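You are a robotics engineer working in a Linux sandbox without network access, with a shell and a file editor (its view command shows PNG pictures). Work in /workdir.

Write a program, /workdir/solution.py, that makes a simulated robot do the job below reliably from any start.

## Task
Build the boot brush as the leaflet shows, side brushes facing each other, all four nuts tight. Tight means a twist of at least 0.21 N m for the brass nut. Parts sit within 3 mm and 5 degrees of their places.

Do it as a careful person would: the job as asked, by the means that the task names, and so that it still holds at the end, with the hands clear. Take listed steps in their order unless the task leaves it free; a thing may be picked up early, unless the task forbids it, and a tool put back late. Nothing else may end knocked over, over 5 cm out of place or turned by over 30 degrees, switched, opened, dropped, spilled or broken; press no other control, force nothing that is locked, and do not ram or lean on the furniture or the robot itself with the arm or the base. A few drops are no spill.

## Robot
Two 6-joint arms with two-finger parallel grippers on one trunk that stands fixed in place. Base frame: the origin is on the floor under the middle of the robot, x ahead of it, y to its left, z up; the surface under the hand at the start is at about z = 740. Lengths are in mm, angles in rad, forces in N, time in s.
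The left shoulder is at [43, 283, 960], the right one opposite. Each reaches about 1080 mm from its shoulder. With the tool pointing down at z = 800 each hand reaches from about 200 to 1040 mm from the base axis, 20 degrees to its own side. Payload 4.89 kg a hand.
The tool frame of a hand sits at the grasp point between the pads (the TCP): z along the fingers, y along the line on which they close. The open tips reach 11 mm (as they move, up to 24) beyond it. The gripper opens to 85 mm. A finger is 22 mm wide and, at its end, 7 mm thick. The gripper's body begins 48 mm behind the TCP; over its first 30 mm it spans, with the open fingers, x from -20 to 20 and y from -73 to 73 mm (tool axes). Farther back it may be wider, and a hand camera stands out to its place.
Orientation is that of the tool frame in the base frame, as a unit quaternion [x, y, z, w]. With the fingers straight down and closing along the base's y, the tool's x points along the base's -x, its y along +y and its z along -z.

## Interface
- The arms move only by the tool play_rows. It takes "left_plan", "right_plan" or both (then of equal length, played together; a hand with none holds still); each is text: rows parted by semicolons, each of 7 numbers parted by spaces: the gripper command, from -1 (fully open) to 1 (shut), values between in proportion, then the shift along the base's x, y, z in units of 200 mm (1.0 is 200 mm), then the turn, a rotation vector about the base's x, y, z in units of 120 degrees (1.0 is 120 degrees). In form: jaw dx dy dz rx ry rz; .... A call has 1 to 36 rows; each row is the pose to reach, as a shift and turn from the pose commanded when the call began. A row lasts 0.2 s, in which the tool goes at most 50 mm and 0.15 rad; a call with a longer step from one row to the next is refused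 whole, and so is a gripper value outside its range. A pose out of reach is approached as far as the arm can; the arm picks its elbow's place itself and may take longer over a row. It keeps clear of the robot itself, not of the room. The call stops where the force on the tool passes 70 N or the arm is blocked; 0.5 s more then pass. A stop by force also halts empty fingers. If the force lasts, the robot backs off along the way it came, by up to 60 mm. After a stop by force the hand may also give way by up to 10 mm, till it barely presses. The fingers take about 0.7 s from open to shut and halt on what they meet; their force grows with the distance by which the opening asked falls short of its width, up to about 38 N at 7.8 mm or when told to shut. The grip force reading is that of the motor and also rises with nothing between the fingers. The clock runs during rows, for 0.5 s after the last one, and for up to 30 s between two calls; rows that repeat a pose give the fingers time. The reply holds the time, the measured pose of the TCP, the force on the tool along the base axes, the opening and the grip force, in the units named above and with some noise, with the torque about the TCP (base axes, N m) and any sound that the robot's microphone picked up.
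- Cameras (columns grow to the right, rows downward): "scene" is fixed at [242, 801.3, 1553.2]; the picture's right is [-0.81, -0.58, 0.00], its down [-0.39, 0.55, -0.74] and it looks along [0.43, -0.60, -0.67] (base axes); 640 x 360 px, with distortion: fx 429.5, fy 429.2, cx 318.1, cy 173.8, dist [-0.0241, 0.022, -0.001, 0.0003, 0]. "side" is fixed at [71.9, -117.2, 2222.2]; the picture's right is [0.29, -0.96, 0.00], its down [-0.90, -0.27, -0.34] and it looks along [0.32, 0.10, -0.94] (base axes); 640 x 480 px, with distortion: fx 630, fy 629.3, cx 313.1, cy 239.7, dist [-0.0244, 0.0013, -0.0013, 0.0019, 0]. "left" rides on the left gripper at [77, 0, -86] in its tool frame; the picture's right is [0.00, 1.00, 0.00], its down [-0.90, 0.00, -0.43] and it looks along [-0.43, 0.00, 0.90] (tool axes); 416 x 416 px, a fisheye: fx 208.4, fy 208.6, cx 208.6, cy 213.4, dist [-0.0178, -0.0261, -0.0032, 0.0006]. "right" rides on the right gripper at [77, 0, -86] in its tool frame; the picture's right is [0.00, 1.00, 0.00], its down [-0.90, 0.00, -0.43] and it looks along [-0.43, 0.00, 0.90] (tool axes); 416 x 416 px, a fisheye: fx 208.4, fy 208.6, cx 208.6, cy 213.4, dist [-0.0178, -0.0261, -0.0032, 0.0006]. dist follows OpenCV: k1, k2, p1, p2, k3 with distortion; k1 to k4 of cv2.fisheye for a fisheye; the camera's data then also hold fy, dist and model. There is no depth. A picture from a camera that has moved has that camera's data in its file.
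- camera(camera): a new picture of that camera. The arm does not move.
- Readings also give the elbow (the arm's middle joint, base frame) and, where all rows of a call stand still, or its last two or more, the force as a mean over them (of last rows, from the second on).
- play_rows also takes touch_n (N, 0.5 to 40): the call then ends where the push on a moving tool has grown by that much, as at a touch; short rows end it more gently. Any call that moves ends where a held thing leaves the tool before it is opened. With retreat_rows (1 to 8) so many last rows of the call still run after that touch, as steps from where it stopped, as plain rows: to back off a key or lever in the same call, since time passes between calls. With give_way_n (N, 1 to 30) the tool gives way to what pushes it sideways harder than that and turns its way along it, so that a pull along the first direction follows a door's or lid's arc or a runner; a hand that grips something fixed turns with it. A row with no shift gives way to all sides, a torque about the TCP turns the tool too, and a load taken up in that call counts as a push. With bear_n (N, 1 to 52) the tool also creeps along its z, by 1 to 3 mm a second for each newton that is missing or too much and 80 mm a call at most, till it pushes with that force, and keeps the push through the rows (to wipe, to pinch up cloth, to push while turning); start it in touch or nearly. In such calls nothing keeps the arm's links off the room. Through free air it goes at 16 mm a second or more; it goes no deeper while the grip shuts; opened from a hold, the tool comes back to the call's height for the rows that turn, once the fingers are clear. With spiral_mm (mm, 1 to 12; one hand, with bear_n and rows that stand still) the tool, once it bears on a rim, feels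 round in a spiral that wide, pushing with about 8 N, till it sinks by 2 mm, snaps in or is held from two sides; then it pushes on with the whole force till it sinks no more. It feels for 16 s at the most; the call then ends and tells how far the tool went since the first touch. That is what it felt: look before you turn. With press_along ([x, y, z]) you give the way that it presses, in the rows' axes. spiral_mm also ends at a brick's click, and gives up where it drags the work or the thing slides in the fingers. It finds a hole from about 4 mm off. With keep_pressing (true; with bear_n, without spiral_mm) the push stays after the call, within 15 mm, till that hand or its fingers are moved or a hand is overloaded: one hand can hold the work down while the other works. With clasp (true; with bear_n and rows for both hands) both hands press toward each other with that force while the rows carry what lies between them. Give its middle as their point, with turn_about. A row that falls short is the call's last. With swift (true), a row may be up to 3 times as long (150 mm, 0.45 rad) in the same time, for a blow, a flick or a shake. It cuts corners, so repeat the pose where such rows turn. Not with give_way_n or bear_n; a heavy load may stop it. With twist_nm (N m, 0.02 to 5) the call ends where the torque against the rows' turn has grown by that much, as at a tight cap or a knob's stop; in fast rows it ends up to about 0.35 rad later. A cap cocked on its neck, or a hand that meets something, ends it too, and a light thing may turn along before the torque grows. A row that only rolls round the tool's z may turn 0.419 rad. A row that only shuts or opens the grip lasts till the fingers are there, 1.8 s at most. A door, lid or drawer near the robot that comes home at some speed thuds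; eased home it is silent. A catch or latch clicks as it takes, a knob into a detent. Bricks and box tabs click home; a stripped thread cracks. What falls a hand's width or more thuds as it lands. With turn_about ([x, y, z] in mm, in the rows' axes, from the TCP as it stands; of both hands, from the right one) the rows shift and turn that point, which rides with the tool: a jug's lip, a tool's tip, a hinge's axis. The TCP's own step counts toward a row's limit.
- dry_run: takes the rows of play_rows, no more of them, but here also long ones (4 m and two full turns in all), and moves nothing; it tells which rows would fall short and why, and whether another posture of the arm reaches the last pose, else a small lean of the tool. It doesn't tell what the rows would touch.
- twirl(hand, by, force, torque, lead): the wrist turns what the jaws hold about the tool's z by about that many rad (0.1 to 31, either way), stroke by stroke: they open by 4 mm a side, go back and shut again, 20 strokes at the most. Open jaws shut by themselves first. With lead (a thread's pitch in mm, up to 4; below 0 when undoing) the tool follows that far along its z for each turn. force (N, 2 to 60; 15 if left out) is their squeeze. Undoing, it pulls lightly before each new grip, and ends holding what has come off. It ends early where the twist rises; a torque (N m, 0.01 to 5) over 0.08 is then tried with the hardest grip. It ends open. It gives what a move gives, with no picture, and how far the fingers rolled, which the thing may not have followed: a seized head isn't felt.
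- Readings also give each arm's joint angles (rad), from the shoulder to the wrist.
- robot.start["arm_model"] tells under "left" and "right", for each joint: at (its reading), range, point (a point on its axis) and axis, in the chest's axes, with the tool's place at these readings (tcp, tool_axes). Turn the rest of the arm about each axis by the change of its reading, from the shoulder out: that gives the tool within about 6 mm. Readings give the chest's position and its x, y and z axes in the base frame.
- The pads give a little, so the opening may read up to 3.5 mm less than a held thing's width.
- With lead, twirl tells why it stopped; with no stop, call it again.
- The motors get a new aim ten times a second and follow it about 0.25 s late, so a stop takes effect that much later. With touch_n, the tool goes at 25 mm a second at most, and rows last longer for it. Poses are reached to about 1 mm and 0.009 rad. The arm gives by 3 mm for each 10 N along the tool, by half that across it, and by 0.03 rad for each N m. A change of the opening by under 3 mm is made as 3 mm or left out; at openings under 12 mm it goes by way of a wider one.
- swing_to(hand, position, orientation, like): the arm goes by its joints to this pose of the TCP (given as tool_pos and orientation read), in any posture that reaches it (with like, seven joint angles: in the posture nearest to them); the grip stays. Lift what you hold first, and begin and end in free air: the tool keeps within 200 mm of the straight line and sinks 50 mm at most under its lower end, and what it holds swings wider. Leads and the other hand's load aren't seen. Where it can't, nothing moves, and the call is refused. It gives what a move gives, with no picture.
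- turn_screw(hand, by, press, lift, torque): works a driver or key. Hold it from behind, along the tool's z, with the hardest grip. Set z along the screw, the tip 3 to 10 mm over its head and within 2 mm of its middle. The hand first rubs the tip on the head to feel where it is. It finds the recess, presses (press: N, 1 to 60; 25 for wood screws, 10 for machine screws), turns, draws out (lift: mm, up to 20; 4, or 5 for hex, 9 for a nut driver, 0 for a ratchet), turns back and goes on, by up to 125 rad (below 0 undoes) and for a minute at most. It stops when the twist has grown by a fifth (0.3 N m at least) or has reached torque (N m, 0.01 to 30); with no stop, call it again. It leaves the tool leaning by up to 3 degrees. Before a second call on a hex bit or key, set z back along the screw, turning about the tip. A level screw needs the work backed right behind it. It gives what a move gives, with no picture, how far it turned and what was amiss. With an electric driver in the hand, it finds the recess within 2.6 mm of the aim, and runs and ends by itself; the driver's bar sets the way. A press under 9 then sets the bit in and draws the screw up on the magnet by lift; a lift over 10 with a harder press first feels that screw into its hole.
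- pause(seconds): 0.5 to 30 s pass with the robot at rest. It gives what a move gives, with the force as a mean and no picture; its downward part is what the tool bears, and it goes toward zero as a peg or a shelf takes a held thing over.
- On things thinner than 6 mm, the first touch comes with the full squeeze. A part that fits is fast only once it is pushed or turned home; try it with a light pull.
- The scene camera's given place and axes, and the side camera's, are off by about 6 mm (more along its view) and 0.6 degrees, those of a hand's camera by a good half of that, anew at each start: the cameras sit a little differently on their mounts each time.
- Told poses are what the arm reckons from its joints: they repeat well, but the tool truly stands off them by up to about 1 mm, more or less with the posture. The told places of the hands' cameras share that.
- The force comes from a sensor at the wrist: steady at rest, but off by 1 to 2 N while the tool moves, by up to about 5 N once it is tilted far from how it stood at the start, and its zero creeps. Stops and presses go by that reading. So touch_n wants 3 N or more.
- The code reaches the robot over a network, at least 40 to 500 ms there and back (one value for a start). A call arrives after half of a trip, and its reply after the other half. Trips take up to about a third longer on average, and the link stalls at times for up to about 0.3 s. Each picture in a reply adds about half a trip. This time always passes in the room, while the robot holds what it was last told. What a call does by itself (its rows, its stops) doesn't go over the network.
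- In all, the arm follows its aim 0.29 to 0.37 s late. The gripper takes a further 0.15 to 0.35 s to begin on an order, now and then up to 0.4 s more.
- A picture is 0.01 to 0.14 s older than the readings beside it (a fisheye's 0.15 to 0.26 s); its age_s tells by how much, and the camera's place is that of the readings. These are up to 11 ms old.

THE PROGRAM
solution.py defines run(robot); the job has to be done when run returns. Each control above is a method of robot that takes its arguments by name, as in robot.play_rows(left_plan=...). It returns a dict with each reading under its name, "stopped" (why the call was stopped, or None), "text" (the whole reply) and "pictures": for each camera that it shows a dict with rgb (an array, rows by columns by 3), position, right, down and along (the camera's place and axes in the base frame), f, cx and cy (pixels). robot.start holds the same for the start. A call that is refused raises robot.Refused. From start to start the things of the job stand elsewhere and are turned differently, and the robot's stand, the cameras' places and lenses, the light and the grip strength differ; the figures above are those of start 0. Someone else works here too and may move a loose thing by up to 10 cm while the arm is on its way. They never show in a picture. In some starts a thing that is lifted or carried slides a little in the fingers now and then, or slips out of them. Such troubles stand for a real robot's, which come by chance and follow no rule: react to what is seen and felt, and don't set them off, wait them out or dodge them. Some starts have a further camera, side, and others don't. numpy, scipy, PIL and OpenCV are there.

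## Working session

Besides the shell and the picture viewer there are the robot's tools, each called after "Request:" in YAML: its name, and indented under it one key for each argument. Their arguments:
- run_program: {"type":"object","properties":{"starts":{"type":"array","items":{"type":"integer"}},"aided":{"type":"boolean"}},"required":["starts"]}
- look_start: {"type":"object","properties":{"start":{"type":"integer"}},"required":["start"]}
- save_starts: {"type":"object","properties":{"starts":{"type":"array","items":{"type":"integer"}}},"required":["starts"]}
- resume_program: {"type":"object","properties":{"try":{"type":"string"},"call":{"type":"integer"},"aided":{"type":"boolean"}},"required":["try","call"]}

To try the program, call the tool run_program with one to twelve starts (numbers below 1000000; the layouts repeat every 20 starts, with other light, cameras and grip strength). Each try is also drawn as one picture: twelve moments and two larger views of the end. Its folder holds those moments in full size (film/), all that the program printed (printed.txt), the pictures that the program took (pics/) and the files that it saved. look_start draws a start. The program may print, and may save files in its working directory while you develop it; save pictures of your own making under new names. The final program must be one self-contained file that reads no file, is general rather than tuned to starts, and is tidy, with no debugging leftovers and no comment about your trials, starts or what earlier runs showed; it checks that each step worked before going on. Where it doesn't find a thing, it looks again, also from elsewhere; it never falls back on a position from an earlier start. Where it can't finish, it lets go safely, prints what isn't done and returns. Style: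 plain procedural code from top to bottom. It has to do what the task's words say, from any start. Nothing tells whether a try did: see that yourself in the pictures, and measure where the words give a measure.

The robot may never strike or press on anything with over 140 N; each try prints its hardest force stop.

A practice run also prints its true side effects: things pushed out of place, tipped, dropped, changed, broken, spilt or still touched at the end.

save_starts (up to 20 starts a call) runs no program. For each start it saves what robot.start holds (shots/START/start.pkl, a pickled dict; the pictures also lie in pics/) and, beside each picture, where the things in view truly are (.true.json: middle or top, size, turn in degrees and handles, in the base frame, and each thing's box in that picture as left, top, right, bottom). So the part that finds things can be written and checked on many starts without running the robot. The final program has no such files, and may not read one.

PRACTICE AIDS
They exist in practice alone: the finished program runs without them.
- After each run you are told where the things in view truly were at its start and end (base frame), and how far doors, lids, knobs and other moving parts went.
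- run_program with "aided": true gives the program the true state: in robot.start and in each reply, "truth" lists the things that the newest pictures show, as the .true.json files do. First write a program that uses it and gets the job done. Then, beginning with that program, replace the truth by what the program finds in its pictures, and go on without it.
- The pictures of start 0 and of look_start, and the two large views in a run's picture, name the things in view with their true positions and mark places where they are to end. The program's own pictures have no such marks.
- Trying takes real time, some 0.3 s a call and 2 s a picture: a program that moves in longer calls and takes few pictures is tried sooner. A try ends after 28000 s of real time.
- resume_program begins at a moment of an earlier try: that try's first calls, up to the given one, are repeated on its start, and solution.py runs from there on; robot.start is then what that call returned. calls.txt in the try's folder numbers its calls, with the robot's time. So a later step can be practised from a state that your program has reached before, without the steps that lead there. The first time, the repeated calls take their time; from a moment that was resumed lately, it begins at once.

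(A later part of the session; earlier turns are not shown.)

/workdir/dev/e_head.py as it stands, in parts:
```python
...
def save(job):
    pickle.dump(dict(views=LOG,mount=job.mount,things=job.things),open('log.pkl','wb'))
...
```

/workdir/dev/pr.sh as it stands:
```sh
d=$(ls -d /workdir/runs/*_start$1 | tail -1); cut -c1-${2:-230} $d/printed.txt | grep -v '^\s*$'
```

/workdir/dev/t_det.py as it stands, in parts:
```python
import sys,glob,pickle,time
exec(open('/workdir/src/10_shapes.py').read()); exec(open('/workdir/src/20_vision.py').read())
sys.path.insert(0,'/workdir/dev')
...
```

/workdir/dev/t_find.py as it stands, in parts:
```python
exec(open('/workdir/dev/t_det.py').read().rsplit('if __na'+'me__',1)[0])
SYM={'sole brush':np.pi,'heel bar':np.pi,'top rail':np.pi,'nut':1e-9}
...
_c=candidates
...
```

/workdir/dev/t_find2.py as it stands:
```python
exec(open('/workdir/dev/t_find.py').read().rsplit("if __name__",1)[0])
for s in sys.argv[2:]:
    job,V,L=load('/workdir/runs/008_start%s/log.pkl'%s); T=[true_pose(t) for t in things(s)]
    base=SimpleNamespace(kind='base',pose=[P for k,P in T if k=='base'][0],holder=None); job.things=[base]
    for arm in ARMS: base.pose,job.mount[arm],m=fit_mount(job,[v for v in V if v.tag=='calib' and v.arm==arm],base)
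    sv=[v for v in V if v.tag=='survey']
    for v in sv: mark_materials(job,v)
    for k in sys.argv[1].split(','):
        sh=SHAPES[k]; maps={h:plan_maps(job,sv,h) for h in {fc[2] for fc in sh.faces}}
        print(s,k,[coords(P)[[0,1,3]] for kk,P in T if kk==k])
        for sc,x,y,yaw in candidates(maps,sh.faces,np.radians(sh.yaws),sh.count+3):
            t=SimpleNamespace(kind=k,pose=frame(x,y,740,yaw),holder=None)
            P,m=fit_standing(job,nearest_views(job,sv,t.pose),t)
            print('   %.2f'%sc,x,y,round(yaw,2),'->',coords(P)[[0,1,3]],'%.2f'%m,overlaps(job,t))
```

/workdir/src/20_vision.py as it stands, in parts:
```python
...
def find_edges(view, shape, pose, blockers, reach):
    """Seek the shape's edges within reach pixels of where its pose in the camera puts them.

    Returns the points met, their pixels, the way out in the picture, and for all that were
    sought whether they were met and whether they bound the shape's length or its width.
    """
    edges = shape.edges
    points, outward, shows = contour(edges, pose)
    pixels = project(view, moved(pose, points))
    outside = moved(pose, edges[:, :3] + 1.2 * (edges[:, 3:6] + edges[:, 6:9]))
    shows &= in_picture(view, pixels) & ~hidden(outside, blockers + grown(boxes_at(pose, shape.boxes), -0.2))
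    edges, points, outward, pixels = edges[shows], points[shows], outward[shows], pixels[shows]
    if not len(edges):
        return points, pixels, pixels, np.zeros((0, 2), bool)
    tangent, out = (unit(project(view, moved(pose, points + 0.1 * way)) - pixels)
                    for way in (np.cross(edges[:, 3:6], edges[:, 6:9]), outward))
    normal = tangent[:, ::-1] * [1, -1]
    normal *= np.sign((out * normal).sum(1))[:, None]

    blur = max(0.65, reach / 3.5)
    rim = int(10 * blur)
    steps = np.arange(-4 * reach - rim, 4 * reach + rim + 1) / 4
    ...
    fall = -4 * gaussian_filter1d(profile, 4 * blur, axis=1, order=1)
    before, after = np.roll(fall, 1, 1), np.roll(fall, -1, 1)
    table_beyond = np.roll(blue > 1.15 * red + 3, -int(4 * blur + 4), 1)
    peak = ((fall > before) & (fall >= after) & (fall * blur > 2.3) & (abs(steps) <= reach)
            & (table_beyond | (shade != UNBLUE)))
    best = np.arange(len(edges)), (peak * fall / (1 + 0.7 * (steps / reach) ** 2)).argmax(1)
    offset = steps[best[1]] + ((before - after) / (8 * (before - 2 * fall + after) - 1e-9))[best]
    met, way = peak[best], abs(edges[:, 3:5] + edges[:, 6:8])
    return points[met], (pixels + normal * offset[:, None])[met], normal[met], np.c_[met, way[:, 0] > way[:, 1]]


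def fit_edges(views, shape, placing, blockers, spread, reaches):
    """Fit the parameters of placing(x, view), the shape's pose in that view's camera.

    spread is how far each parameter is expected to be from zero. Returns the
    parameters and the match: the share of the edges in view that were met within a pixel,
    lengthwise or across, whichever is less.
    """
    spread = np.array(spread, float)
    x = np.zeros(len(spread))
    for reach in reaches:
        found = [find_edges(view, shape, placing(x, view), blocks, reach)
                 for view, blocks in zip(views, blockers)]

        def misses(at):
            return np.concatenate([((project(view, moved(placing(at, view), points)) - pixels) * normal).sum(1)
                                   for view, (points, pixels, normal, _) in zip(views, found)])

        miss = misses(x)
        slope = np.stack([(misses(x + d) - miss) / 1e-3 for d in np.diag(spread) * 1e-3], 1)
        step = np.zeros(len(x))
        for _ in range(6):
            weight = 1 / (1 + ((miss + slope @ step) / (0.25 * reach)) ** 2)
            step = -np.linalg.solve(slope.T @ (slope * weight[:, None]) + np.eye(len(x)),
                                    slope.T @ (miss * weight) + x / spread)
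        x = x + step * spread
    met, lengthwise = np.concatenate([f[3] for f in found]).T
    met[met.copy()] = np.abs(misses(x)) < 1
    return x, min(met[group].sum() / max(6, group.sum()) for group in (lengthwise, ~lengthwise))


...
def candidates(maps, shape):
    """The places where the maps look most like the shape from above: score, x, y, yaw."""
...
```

```bash
cd /workdir && sh dev/pr.sh 0 520 | tail -n +5 | grep -v "PICK\|PLACE\|press left" | sed 's/  */ /g'
```

```text
[ 119] fit sole brush v [24, 25, 26] d [-0.24 0.28 0. 0.05] m 0.75
[ 129] held sole brush v 27 d [ 0.13 -0.01 -0. 0.01 -0. -0. ] m 0.54 gap 36.0
[ 131] held sole brush v 28 d [-0.08 -0.01 1.44 0. 0.33 -0. ] m 0.57 gap 36.0
[ 138] fit base v [29, 30] d [ 0.08 0.06 -0.01 -0.06] m 0.99
[ 141] held sole brush v 31 d [ 0. 0. 0. 0. 0. -0.] m 0.00 gap 36.0
[ 141] fit base v [29, 30, 31] d [ 0.04 -0.01 0. -0. ] m 0.97
[ 152] probes 1 (-0.3 0.0 0.2 n5)>-6.2
[ 171] fit sole brush v [32, 33] d [ 0.19 -0.66 -0. 0.51] m 0.68
[ 181] held sole brush v 34 d [ 0.31 -0. -0. -0. -0. -0. ] m 0.64 gap 36.0
[ 183] held sole brush v 35 d [ 0.04 -0.03 0.82 0.01 0.49 -0.01] m 0.66 gap 36.0
[ 193] fit base v [36, 37] d [-0.01 -0.01 -0. 0.03] m 0.93
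[ 196] held sole brush v 38 d [ 0. 0. 0. -0. 0. 0.] m 0.00 gap 36.0
[ 196] fit base v [36, 37, 38] d [-0. 0.15 0. 0.02] m 0.95
[ 209] probes 1 (0.1 -0.3 -0.0 n7)>-5.9
[ 229] fit sole brush v [39, 40] d [ 0.03 -0.15 -0. -0.3 ] m 0.83
[ 238] held sole brush v 41 d [ 0.04 -0.01 0. 0.01 0. -0. ] m 0.50 gap 36.0
[ 240] held sole brush v 42 d [ 0.22 -0.04 0.81 0.05 0.99 -0.02] m 0.62 gap 36.0
[ 251] fit base v [43, 44] d [ 0.09 -0.21 -0. -0.02] m 0.93
[ 254] held sole brush v 45 d [0. 0. 0. 0. 0. 0.] m 0.00 gap 36.0
[ 254] fit base v [43, 44, 45] d [ 0.04 -0.08 -0.01 0. ] m 0.91
[ 262] probes 1 (-0.1 0.3 0.0 n4)>-6.0
[ 280] fit heel bar v [46, 47, 48] d [-0.8 -1.14 -0. -0.32] m 0.78
[ 291] held heel bar v 49 d [ 0.36 0.02 0. -0.02 0. -0. ] m 0.89 gap 15.8
[ 293] held heel bar v 50 d [-0.49 0.01 1.93 -0.01 0.65 -0. ] m 0.91 gap 15.8
[ 299] fit base v [51, 52] d [-0.03 0.15 -0. -0. ] m 0.96
[ 302] held heel bar v 53 d [-0.89 0.01 2.84 0.01 1.41 -0. ] m 0.60 gap 15.8
[ 302] fit base v [51, 52, 53] d [ 0.05 0.17 -0. 0.01] m 0.96
[ 309] probes 1 (0.1 -0.2 0.1 n3)>-6.0
[ 330] fit cheek v [54, 55, 56] d [ 0.06 -0.05 -0. 0.03] m 0.97
[ 340] held cheek v 57 d [-0.07 0.04 -0. -0.03 -0. -0. ] m 0.98 gap 14.8
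[ 341] held cheek v 58 d [ 0.06 0.02 -0.42 -0.03 0.09 -0.02] m 0.97 gap 14.8
[ 347] fit base v [59, 60] d [-0.28 -0.46 0.01 0.06] m 0.98
[ 349] held cheek v 61 d [ 0.02 0.02 -0.02 -0.02 -0.25 -0. ] m 0.55 gap 14.8
[ 349] fit base v [59, 60, 61] d [-0.03 0.08 0.01 0.02] m 0.99
[ 357] probes 1 (0.3 -0.1 -0.1 n3)>-5.9
[ 383] fit cheek v [62] d [-0.1 -0.08 -0. -0.08] m 1.00
[ 393] held cheek v 63 d [-0.01 0.06 -0.01 -0.06 -0. -0. ] m 0.97 gap 14.8
[ 394] held cheek v 64 d [ 0.07 -0.01 -0.61 0. -0.03 -0.07] m 0.97 gap 14.8
[ 403] fit base v [65, 66] d [ 0.15 0.78 -0.01 0.05] m 0.92
[ 405] held cheek v 67 d [ 0.03 -0.01 -0.36 0.01 -0.14 0. ] m 0.56 gap 14.8
[ 405] fit base v [65, 66, 67] d [-0.04 -0.17 -0.01 0. ] m 0.94
[ 410] probes 1 (0.2 -0.2 -0.1 n1)>-6.7
[ 442] fit side brush v [68, 69, 70] d [-0.71 -0.19 -0.02 -0.05] m 0.93
[ 451] held side brush v 71 d [ 0.21 0. -0.01 -0. -0. 0. ] m 0.00 gap 72.0
[ 453] held side brush v 72 d [ 0.09 0.01 -0.6 -0. -0.28 0.02] m 0.00 gap 72.0
[ 459] fit cheek v [73, 74] d [-0.66 0.08 -0. 0.13] m 0.44
[ 461] held side brush v 75 d [-0.21 -0. -0.19 0.01 0.02 -0. ] m 0.00 gap 72.0
[ 461] fit cheek v [73, 74, 75] d [ 0. 0.03 -0. -0.02] m 0.41
[ 478] probes 1 (0.6 -0.4 -0.1 n10)>-6.3
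[ 494] lower left 1.6 F [-1.3, 0.1, 5.1] 
[ 512] fit side brush v [77, 78, 79] d [ 0.2 0.46 -0.01 0.6 ] m 0.94
[ 522] held side brush v 80 d [-0.03 -0. -0.01 0.02 -0. -0. ] m 0.00 gap 72.0
[ 524] held side brush v 81 d [ 0.42 -0. -0.87 0.03 0.03 -0.02] m 0.00 gap 72.0
[ 534] fit cheek v [82, 83] d [-0.97 0.27 -0. -0.18] m 0.69
[ 536] held side brush v 84 d [-0.2 -0. -0.18 0.01 0.02 -0.01] m 0.00 gap 72.0
[ 536] fit cheek v [82, 83, 84] d [-0.06 -0.02 -0. -0. ] m 0.62
[ 542] probes 1 (0.0 -0.0 0.2 n2)>-5.7
[ 572] fit top rail v [86, 87, 88] d [ 0.29 -0.23 -0.01 -0.09] m 1.00
[ 582] held top rail v 89 d [-0.09 0.05 -0. -0.07 -0. 0. ] m 1.00 gap 32.0
[ 584] held top rail v 90 d [-0.03 0.02 0.07 -0.02 -0.18 0.01] m 0.97 gap 32.0
[ 590] fit base v [91, 92] d [ 0.03 -0.12 0.01 -0.16] m 1.00
[ 592] held top rail v 93 d [-0.02 0.03 -0.12 -0.02 -0.37 0.01] m 0.93 gap 32.0
[ 592] fit base v [91, 92, 93] d [ 0. -0.03 0.01 -0.01] m 1.00
[ 609] probes 1 (0.5 0.4 0.1 n10)>-6.2
[ 634] fit top rail v [94, 95, 96] d [ 0.53 -0.56 -0. -0.13] m 1.00
[ 647] held top rail v 97 d [-0.03 0.03 -0. -0.01 -0. 0. ] m 1.00 gap 32.0
[ 648] held top rail v 98 d [ 0.06 -0.01 -0.45 0.02 -0.16 -0. ] m 1.00 gap 32.0
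[ 655] fit base v [99, 100] d [-0.01 0.27 -0.01 0.09] m 0.88
[ 657] held top rail v 101 d [-0.14 -0.01 -0. 0.02 0.22 -0. ] m 0.87 gap 32.0
[ 657] fit base v [99, 100, 101] d [-0.02 0.04 -0.01 -0. ] m 0.92
[ 670] probes 1 (0.2 -0.3 -0.1 n7)>-6.0
[ 694] fit nut v [102, 103, 104] d [ 0.3 0.13 0. -0.01] m 1.00
[ 703] held nut v 105 d [ 0.49 0.01 0. -0. -0. 0. ] m 0.86 gap 29.9
[ 705] held nut v 106 d [-0.47 0.01 0.5 0. -0.2 0. ] m 0.93 gap 29.9
[ 713] fit base v [107, 108, 109] d [ 0.15 -0.39 0.01 -0.15] m 0.96
[ 728] twirl {'hand': 'right', 'by': 31, 'lead': 1.25, 'torque': 0.3} [591.3, -10.3, 910.9] [0.7, 0.0, 0.2] 44.3 | None | ['fingers rolled: 17.802', 'strokes: 7'] ['stopped', 'text', 'fingers rolled', 'strokes', 'pictures']
[ 793] twirl {'hand': 'right', 'by': 31, 'lead': 1.25, 'torque': 0.3} [591.1, -10.6, 908.7] [0.8, 0.7, 0.6] 44.3 | None | ['fingers rolled: 15.708', 'strokes: 6'] ['stopped', 'text', 'fingers rolled', 'strokes', 'pictures']
[ 858] twirl {'hand': 'right', 'by': 31, 'lead': 1.25, 'torque': 0.3} [591.5, -9.7, 907.6] [0.0, -0.1, 0.5] 44.3 | the twist at the wrist rose to the torque asked for | ['fingers rolled: 6.301', 'strokes: 5', 'stopped: the twist at the wrist rose to the torque asked for'] ['stopped', 'text', 'fingers rolled', 'strokes', 'pictures']
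[ 922] fit nut v [110, 111, 112] d [ 0.37 0.56 -0. -0.01] m 0.92
[ 935] held nut v 113 d [ 0.2 0. 0. -0. -0. 0. ] m 0.75 gap 29.5
[ 937] held nut v 114 d [-0.55 0.01 0.49 0. -0.27 0. ] m 0.75 gap 29.5
[ 947] fit base v [115, 116, 117] d [ 0.89 -0.66 -0.01 -0.29] m 0.72
[ 958] lower left 3.9 F [-0.1, 0.1, 0.6] stop
[ 958] twirl {'hand': 'left', 'by': 31, 'lead': 1.25, 'torque': 0.3} [702.5, 188.6, 914.7] [-0.2, 0.2, 0.4] 44.3 | None | ['fingers rolled: 18.5', 'strokes: 7'] ['stopped', 'text', 'fingers rolled', 'strokes', 'pictures']
[1024] twirl {'hand': 'left', 'by': 31, 'lead': 1.25, 'torque': 0.3} [702.7, 188.4, 912.7] [-0.1, -0.1, 0.6] 44.3 | None | ['fingers rolled: 15.708', 'strokes: 6'] ['stopped', 'text', 'fingers rolled', 'strokes', 'pictures']
[1088] twirl {'hand': 'left', 'by': 31, 'lead': 1.25, 'torque': 0.3} [702.8, 188.8, 911.1] [-0.3, 0.4, 0.6] 44.3 | the twist at the wrist rose to the torque asked for | ['fingers rolled: 6.667', 'strokes: 5', 'stopped: the twist at the wrist rose to the torque asked for'] ['stopped', 'text', 'fingers rolled', 'strokes', 'pictures']
[1144] fit nut v [118, 119] d [-0.07 0.12 0. -0.01] m 0.98
[1154] held nut v 120 d [ 0.26 0.01 0. -0. -0. 0. ] m 0.93 gap 29.9
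[1156] held nut v 121 d [-0.59 0.02 0.64 0. -0.62 0.01] m 0.86 gap 29.9
[1164] fit base v [122, 123, 124] d [-0.81 0.84 -0.02 0.31] m 0.70
[1168] twirl {'hand': 'left', 'by': 31, 'lead': 1.25, 'torque': 0.3} [592.9, 189.6, 911.1] [0.1, 0.0, 1.2] 44.6 | None | ['fingers rolled: 18.5', 'strokes: 7'] ['stopped', 'text', 'fingers rolled', 'strokes', 'pictures']
[1236] twirl {'hand': 'left', 'by': 31, 'lead': 1.25, 'torque': 0.3} [593.0, 189.6, 908.7] [-0.1, 0.1, 0.8] 44.6 | None | ['fingers rolled: 15.708', 'strokes: 6'] ['stopped', 'text', 'fingers rolled', 'strokes', 'pictures']
[1300] twirl {'hand': 'left', 'by': 31, 'lead': 1.25, 'torque': 0.3} [593.0, 189.9, 908.1] [0.1, 0.1, 0.7] 44.3 | the twist at the wrist rose to the torque asked for | ['fingers rolled: 6.667', 'strokes: 5', 'stopped: the twist at the wrist rose to the torque asked for'] ['stopped', 'text', 'fingers rolled', 'strokes', 'pictures']
[1363] fit nut v [125, 126, 127] d [ 0.16 -0.03 -0. -0.01] m 1.00
[1373] held nut v 128 d [ 0.43 0. 0. -0. -0. 0. ] m 0.82 gap 29.2
[1374] held nut v 129 d [-0.64 -0. 0.69 -0. -0.41 -0. ] m 0.86 gap 29.2
[1382] fit base v [130, 131, 132] d [-0.1 -0.63 0. 0.03] m 0.96
[1388] twirl {'hand': 'right', 'by': 31, 'lead': 1.25, 'torque': 0.3} [701.1, -10.9, 910.5] [0.5, 0.0, 0.3] 44.3 | None | ['fingers rolled: 17.977', 'strokes: 7'] ['stopped', 'text', 'fingers rolled', 'strokes', 'pictures']
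[1453] twirl {'hand': 'right', 'by': 31, 'lead': 1.25, 'torque': 0.3} [701.0, -11.7, 907.9] [0.5, -0.2, 1.3] 44.3 | None | ['fingers rolled: 15.708', 'strokes: 6'] ['stopped', 'text', 'fingers rolled', 'strokes', 'pictures']
[1516] twirl {'hand': 'right', 'by': 31, 'lead': 1.25, 'torque': 0.3} [701.6, -11.5, 907.0] [0.2, 0.4, 1.5] 44.3 | the twist at the wrist rose to the torque asked for | ['fingers rolled: 6.667', 'strokes: 5', 'stopped: the twist at the wrist rose to the torque asked for'] ['stopped', 'text', 'fingers rolled', 'strokes', 'pictures']
```

```bash
cd /workdir && cp solution.py dev/v1_solution.py && python3 -c "
from PIL import Image
i=Image.open('runs/014_start0/film.png'); print(i.size); w,h=i.size; i.crop((0,int(h*0.58),w,h)).save('dev/m.png')"; ls runs/014_start0/film; tail -3 runs/014_start0/calls.txt | cut -c1-200
```

```text
(1280, 1000)
00_0s.png
01_36s.png
02_99s.png
03_153s.png
04_223s.png
05_309s.png
06_477s.png
07_655s.png
08_858s.png
09_1024s.png
10_1348s.png
11_1568s.png
555 1562.9 s twirl
556 1564.4 s play_rows
557 1568.4 s play_rows
```

View /workdir/dev/m.png

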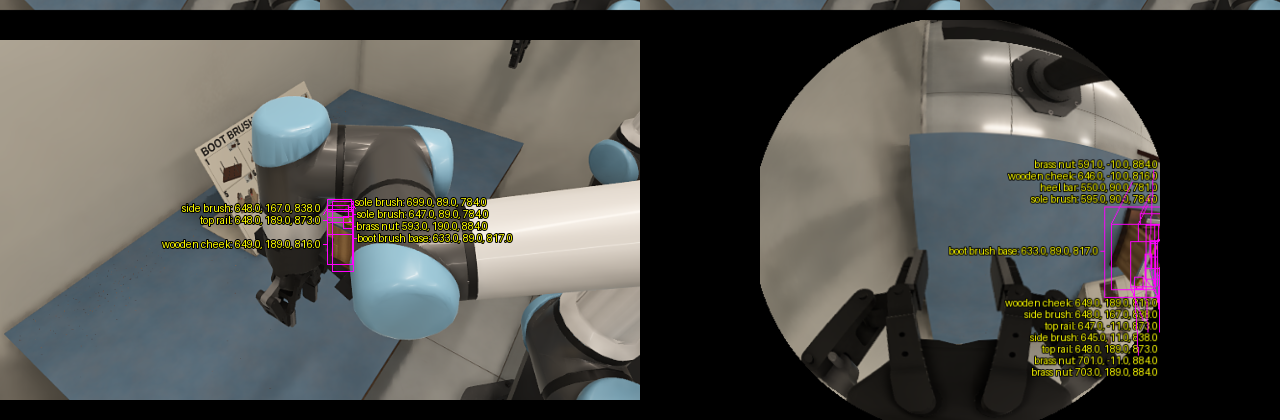

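```bash
cd /workdir && python3 - <<'E'
s=open('src/20_vision.py').read()
s=s.replace("return points, pixels, pixels, np.zeros((0, 2), bool)","return points, pixels, pixels, np.zeros((0, 3), bool)")
s=s.replace("np.c_[met, way[:, 0] > way[:, 1]]","np.c_[met, way > 0.6]")
s=s.replace("met, lengthwise = np.concatenate","met, *groups = np.concatenate").replace("for group in (lengthwise, ~lengthwise))","for group in groups)")
s=s.replace("bound the shape's length or its width","bound the shape's length and its width")
open('src/20_vision.py','w').write(s)
E
python3 - <<'E'
import sys
s=open('/workdir/dev/t_find2.py').read()
s=s.replace("""rsplit("if __name__",1)""","""rsplit('if __na'+'me__',1)""").replace("candidates(maps,sh.faces,np.radians(sh.yaws),sh.count+3)","_c(maps,sh)")
open('/workdir/dev/t_find2.py','w').write(s)
E
python3 dev/t_find2.py leaflet 2 3
```

```text
2 leaflet [array([709.63,  46.95,   0.05])]
   0.76 705.0 47.5 0.03 -> [709.53  43.22   0.05] 0.32 False
   0.65 752.5 190.0 -0.42 -> [754.04 190.66  -0.43] 0.10 False
   0.64 762.5 -85.0 0.49 -> [756.49 -82.3    0.42] 0.10 False
   0.54 912.5 495.0 0.0 -> [926.9  493.86  -0.08] 0.00 False
3 leaflet [array([747.74, 122.27,   0.07])]
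   0.78 742.5 122.5 0.07 -> [748.45 121.13   0.07] 0.31 False
   0.65 785.0 262.5 -0.35 -> [786.47 272.18  -0.41] 0.09 False
   0.64 957.5 -337.5 0.0 -> [ 953.21 -342.77   -0.  ] 0.10 False
   0.62 812.5 -20.0 0.52 -> [816.56 -19.12   0.52] 0.15 False
```

```bash
cd /workdir && ls && wc -l src/*.py && cat src/10_shapes.py
```

```text
dev
pics
runs
shots
solution.py
src
start0
  223 src/10_shapes.py
  312 src/20_vision.py
  171 src/30_motion.py
  292 src/40_job.py
  998 total
"""Build the boot brush: sole brushes, heel bar, cheeks, side brushes, top rails, nuts.

Poses are 4 x 4 matrices in mm. A part's frame sits under its middle, x along its
length and z up. A hand's frame sits at the TCP, z up the wrist, y along the closing
line and x away from the camera, so that a hand pointing down has only a heading.
"""
from types import SimpleNamespace

import cv2
import numpy as np
from numpy.linalg import inv, norm
from scipy.ndimage import gaussian_filter1d
from scipy.spatial.transform import Rotation

ARMS = {"left": 1, "right": -1}
TABLE_COLOUR = np.array([95.0, 120.0, 150.0])
RED, WARM, WHITE, UNBLUE = range(4)


# ---------------------------------------------------------------- geometry

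def frame(x=0.0, y=0.0, z=0.0, yaw=0.0, pitch=0.0, roll=0.0):
    pose = np.eye(4)
    pose[:3, :3] = Rotation.from_euler("ZYX", [yaw, pitch, roll]).as_matrix()
    pose[:3, 3] = x, y, z
    return pose


def coords(pose):
    """The arguments of frame() that give this pose."""
    return np.r_[pose[:3, 3], Rotation.from_matrix(pose[:3, :3]).as_euler("ZYX")]


def moved(pose, points):
    return np.asarray(points, float) @ pose[:3, :3].T + pose[:3, 3]


def raised(pose, height):
    return frame(z=height) @ pose


def wrap(angle):
    return (angle + np.pi) % (2 * np.pi) - np.pi


def unit(vectors):
    return vectors / (norm(vectors, axis=-1, keepdims=True) + 1e-12)


def box(x0, x1, y0, y1, z0, z1):
    """A box as the pose of its middle and its half sizes."""
    return (frame((x0 + x1) / 2, (y0 + y1) / 2, (z0 + z1) / 2),
            np.abs([x1 - x0, y1 - y0, z1 - z0]) / 2)


def boxes_at(pose, boxes):
    return [(pose @ middle, half) for middle, half in boxes]


def skin(boxes, spacing):
    """Points all over the surfaces of the boxes."""
    points = []
    for middle, half in boxes:
        axes = [np.linspace(-h, h, int(np.ceil(2 * h / spacing)) + 1) for h in half]
        grid = np.stack(np.meshgrid(*axes), -1).reshape(-1, 3)
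        points.append(moved(middle, grid[(np.abs(grid) > half - 1e-6).any(1)]))
    return np.concatenate(points)


def distance(points, boxes):
    """The least distance from the points to the boxes, below zero inside them."""
    least = np.inf
    for middle, half in boxes:
        out = np.abs((points - middle[:3, 3]) @ middle[:3, :3]) - half
        least = min(least, (norm(np.maximum(out, 0), axis=1) + np.minimum(out.max(1), 0)).min())
    return least


def hidden(points, boxes):
    """Which of the points one of the boxes hides from the origin."""
    blocked = np.zeros(len(points), bool)
    for middle, half in boxes:
        eye = -middle[:3, 3] @ middle[:3, :3]
        ray = points @ middle[:3, :3] + 1e-9
        a, b = (-half - eye) / ray, (half - eye) / ray
        enter, leave = np.minimum(a, b).max(1), np.maximum(a, b).min(1)
        blocked |= (enter < leave) & (enter < 1) & (leave > 0)
    return blocked


# ---------------------------------------------------------------- shapes
# An edge sample is a row: its point, the normals of the two faces that meet there, the
# shade that falls off outward, 1 if it also shows where both faces are in view, and the
# radius to which it is rounded.

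def line(start, end, face, side, shade, sharp=0, rounding=0.0, spacing=3.0):
    start, end = np.array(start, float), np.array(end, float)
    length, trim = norm(end - start), 1.3 + rounding
    count = max(2, int(length / spacing))
    along = np.linspace(trim, length - trim, count)[:, None] / length
    return np.c_[start + (end - start) * along, np.tile([*face, *side, shade, sharp, rounding], (count, 1))]


def outline(corners, z, shade, **options):
    """The edge of a top face whose corners run counter-clockwise."""
    rows = []
    for a, b in zip(corners, corners[1:] + corners[:1]):
        side = unit(np.array([b[1] - a[1], a[0] - b[0], 0.0]))
        rows.append(line((*a, z), (*b, z), (0, 0, 1), side, shade, **options))
    return np.concatenate(rows)


def rectangle(x0, x1, y0, y1):
    return [(x0, y0), (x1, y0), (x1, y1), (x0, y1)]


def circle(x, y, z, radius, shade, count, sharp=1, rounding=0.0):
    """The rim of a round top, or of a hole if the radius is below zero."""
    angle = np.arange(count) * 2 * np.pi / count
    out = np.c_[np.cos(angle), np.sin(angle), np.zeros(count)]
    return np.c_[(x, y, z) + radius * out, np.tile([0, 0, 1], (count, 1)), out,
                 np.tile([shade, sharp, rounding], (count, 1))]


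def skirt(corners, low, high, **options):
    """The lower and the upright edges of a wooden block, which show against the table."""
    rows = []
    for a, b, c in zip(corners, corners[1:] + corners[:1], corners[2:] + corners[:2]):
        face, side = (unit(np.array([q[1] - p[1], p[0] - q[0], 0.0])) for p, q in ((a, b), (b, c)))
        rows += [line((*a, low), (*b, low), face, (0, 0, -1), UNBLUE, **options),
                 line((*b, low), (*b, high), face, side, UNBLUE, **options)]
    return np.concatenate(rows)


BOARD_TOP, STUD_TOP = 24.0, 154.0
BOARD = rectangle(-125.4, 125.4, -114.4, 86.4)
STUDS = [(x, y) for x in (-100, 100) for y in (-55, 55)]
PEGS = [(x, y) for x in (-35, 35) for y in (-52, 0, 52)]
PINS = [(x, -97) for x in (-45, 45)]
CHEEK_TOP = [(-70, -16), (70, -16), (70, 16), (30, 16), (30, 12), (36.5, 12), (36.5, -1),
             (-36.5, -1), (-36.5, 12), (-30, 12), (-30, 16), (-70, 16)]

# boxes: the solid shape. edges: what is matched in pictures. faces: what shows from
# above, as a material, a rectangle and a height. count: how many the kit holds.
SHAPES = {
    "base": SimpleNamespace(
        count=1, yaws=range(0, 180, 3), flips=[np.eye(4), frame(y=-28, yaw=np.pi)],
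        boxes=[box(-125, 125, -114, 86, 0, BOARD_TOP - 1)]
        + [box(x - 4, x + 4, y - 4, y + 4, BOARD_TOP, STUD_TOP) for x, y in STUDS],
        edges=np.concatenate(
            [outline(BOARD, 22.2, UNBLUE, rounding=1.6, spacing=5), skirt(BOARD, 2.3, 22, rounding=5, spacing=5)]
            + [circle(x, y, 34.3, 3.4, RED, 12) for x, y in PEGS]
            + [circle(x, y, 38.6, 2.6, WHITE, 10) for x, y in PINS]
            + [circle(x, y, 154.8, 3.35, WHITE, 24, 0, 1.9) for x, y in STUDS]),
        faces=[("board", (-125, 125, -114, 86), BOARD_TOP)]),
    "sole brush": SimpleNamespace(
        count=3, yaws=range(0, 180, 5), flips=[np.eye(4)],
        boxes=[box(-55, 55, -18, 18, 0, 14), box(-50, 50, -16.5, 16.5, 14, 40)],
        edges=np.r_[outline(rectangle(-55, 55, -18, 18), 14, UNBLUE, spacing=1.5),
                    skirt(rectangle(-55, 55, -18, 18), 0, 14, spacing=1.5)],
        faces=[("bristle", (-53, 53, -16, 16), 39)]),
    "heel bar": SimpleNamespace(
        count=1, yaws=range(0, 180, 4), flips=[np.eye(4)],
        boxes=[box(-60, 60, -8, 8, 0, 33)],
        edges=outline(rectangle(-59.4, 59.4, -7.5, 7.5), 33.2, WHITE, sharp=1, spacing=1.5),
        faces=[("steel", (-60, 60, -8, 8), 33)]),
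    "cheek": SimpleNamespace(
        count=2, yaws=range(0, 360, 5), flips=[np.eye(4), frame(yaw=np.pi)],
        boxes=[box(-70, 70, -16, -1, 0, 105), box(-70, 70, -16, 16, 0, 45),
               box(-70, -36.5, -16, 16, 0, 105), box(36.5, 70, -16, 16, 0, 105),
               box(-70, -30, 12, 16, 0, 105), box(30, 70, 12, 16, 0, 105)],
        edges=np.concatenate([outline(CHEEK_TOP, 105, RED, sharp=1), skirt(rectangle(-70, 70, -16, 16), 0, 105)]
                             + [circle(x, 0, 105, -4.7, RED, 20) for x in (-55, 55)]),
        faces=[("beech", (-70, 70, -16, -1), 105), ("beech", (-70, -34, -1, 16), 105),
               ("beech", (34, 70, -1, 16), 105)]),
    "side brush": SimpleNamespace(
        count=2, yaws=range(0, 360, 6), flips=[np.eye(4)],
        boxes=[box(-36, 36, -6, 6, 0, 59), box(-25, 25, 6, 38, 4, 55)],
        edges=np.r_[outline(rectangle(-36, 36, -6, 6), 59, WARM, rounding=1, spacing=2),
                    skirt(rectangle(-36, 36, -6, 6), 0, 59, rounding=1, spacing=2)],
        faces=[("board", (-36, 36, -6, 6), 59), ("black", (-25, 25, 6, 38), 55)]),
    "top rail": SimpleNamespace(
        count=2, yaws=range(0, 180, 4), flips=[np.eye(4)],
        boxes=[box(-70, 70, -16, 16, 0, 8)],
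        edges=np.concatenate([outline(rectangle(-70, 70, -16, 16), 8, WHITE, sharp=1)]
                             + [circle(x, 0, 8, -4.8, WHITE, 20) for x in (-55, 55)]),
        faces=[("steel", (-70, 70, -16, 16), 8)]),
    "nut": SimpleNamespace(
        count=4, yaws=[0], flips=[np.eye(4)],
        boxes=[box(-14, 14, -5, 5, 0, 14), box(-5, 5, -14, 14, 0, 14), box(-10, 10, -10, 10, 0, 14)],
        edges=np.r_[circle(0, 0, 14, 14.2, WARM, 32), circle(0, 0, 14, -4.5, RED, 24)],
        faces=[("brass", (-13, 13, -13, 13), 14)]),
    "leaflet": SimpleNamespace(
        count=1, yaws=range(-30, 31, 2), flips=[np.eye(4)],
        boxes=[(frame(96.5, 0, 132.5, pitch=-0.9413) @ frame(z=-20), np.array([166.0, 212.0, 21.0])),
               box(100, 195, -212, 212, 0, 130)],
        edges=np.concatenate(
            [line((0, -210, 1), (0, 210, 1), (-0.808, 0, 0.588), (-0.588, 0, -0.808), RED, 1, spacing=10)]
            + [line((0, s * 210, 1), (120, s * 210, 166), (-0.808, 0, 0.588), (0, s, 0), RED, 1, spacing=10)
               for s in (-1, 1)]),
        faces=[("paper", (0, 40, -210, 210), 22), ("table", (-18, -2, -210, 210), 0),
               ("table", (0, 50, 212, 230), 0), ("table", (0, 50, -230, -212), 0)]),
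}


def tip_reach(gap):
    """How far the finger tips reach beyond the TCP at this opening."""
    return np.sqrt(57.5 ** 2 - (gap / 2 - 5.7) ** 2) - 33.0


def hand_boxes(gap):
    """The fingers, their links and the gripper's body, in the hand's frame."""
    tip, y = -tip_reach(gap), gap / 2
    boxes = [box(-22, 22, -45, 45, 46, 110)]
    for s in (-1, 1):
        boxes += [box(-11, 11, s * y, s * (y + 7.5), tip, tip + 38),
                  box(-8, 8, s * y, s * (y + 14), tip + 8, tip + 38),
                  box(-20, 20, s * (y + 1), s * (y + 32), tip + 35, tip + 60),
                  box(-20, 20, s * min(y + 1, 14), s * max(y + 32, 66), tip + 52, 85)]
    return boxes


WRIST_BOXES = [box(-93, -62, -16, 16, 74, 115), box(-62, -40, -8, 8, 90, 140), box(-45, 45, -45, 45, 100, 290)]
```

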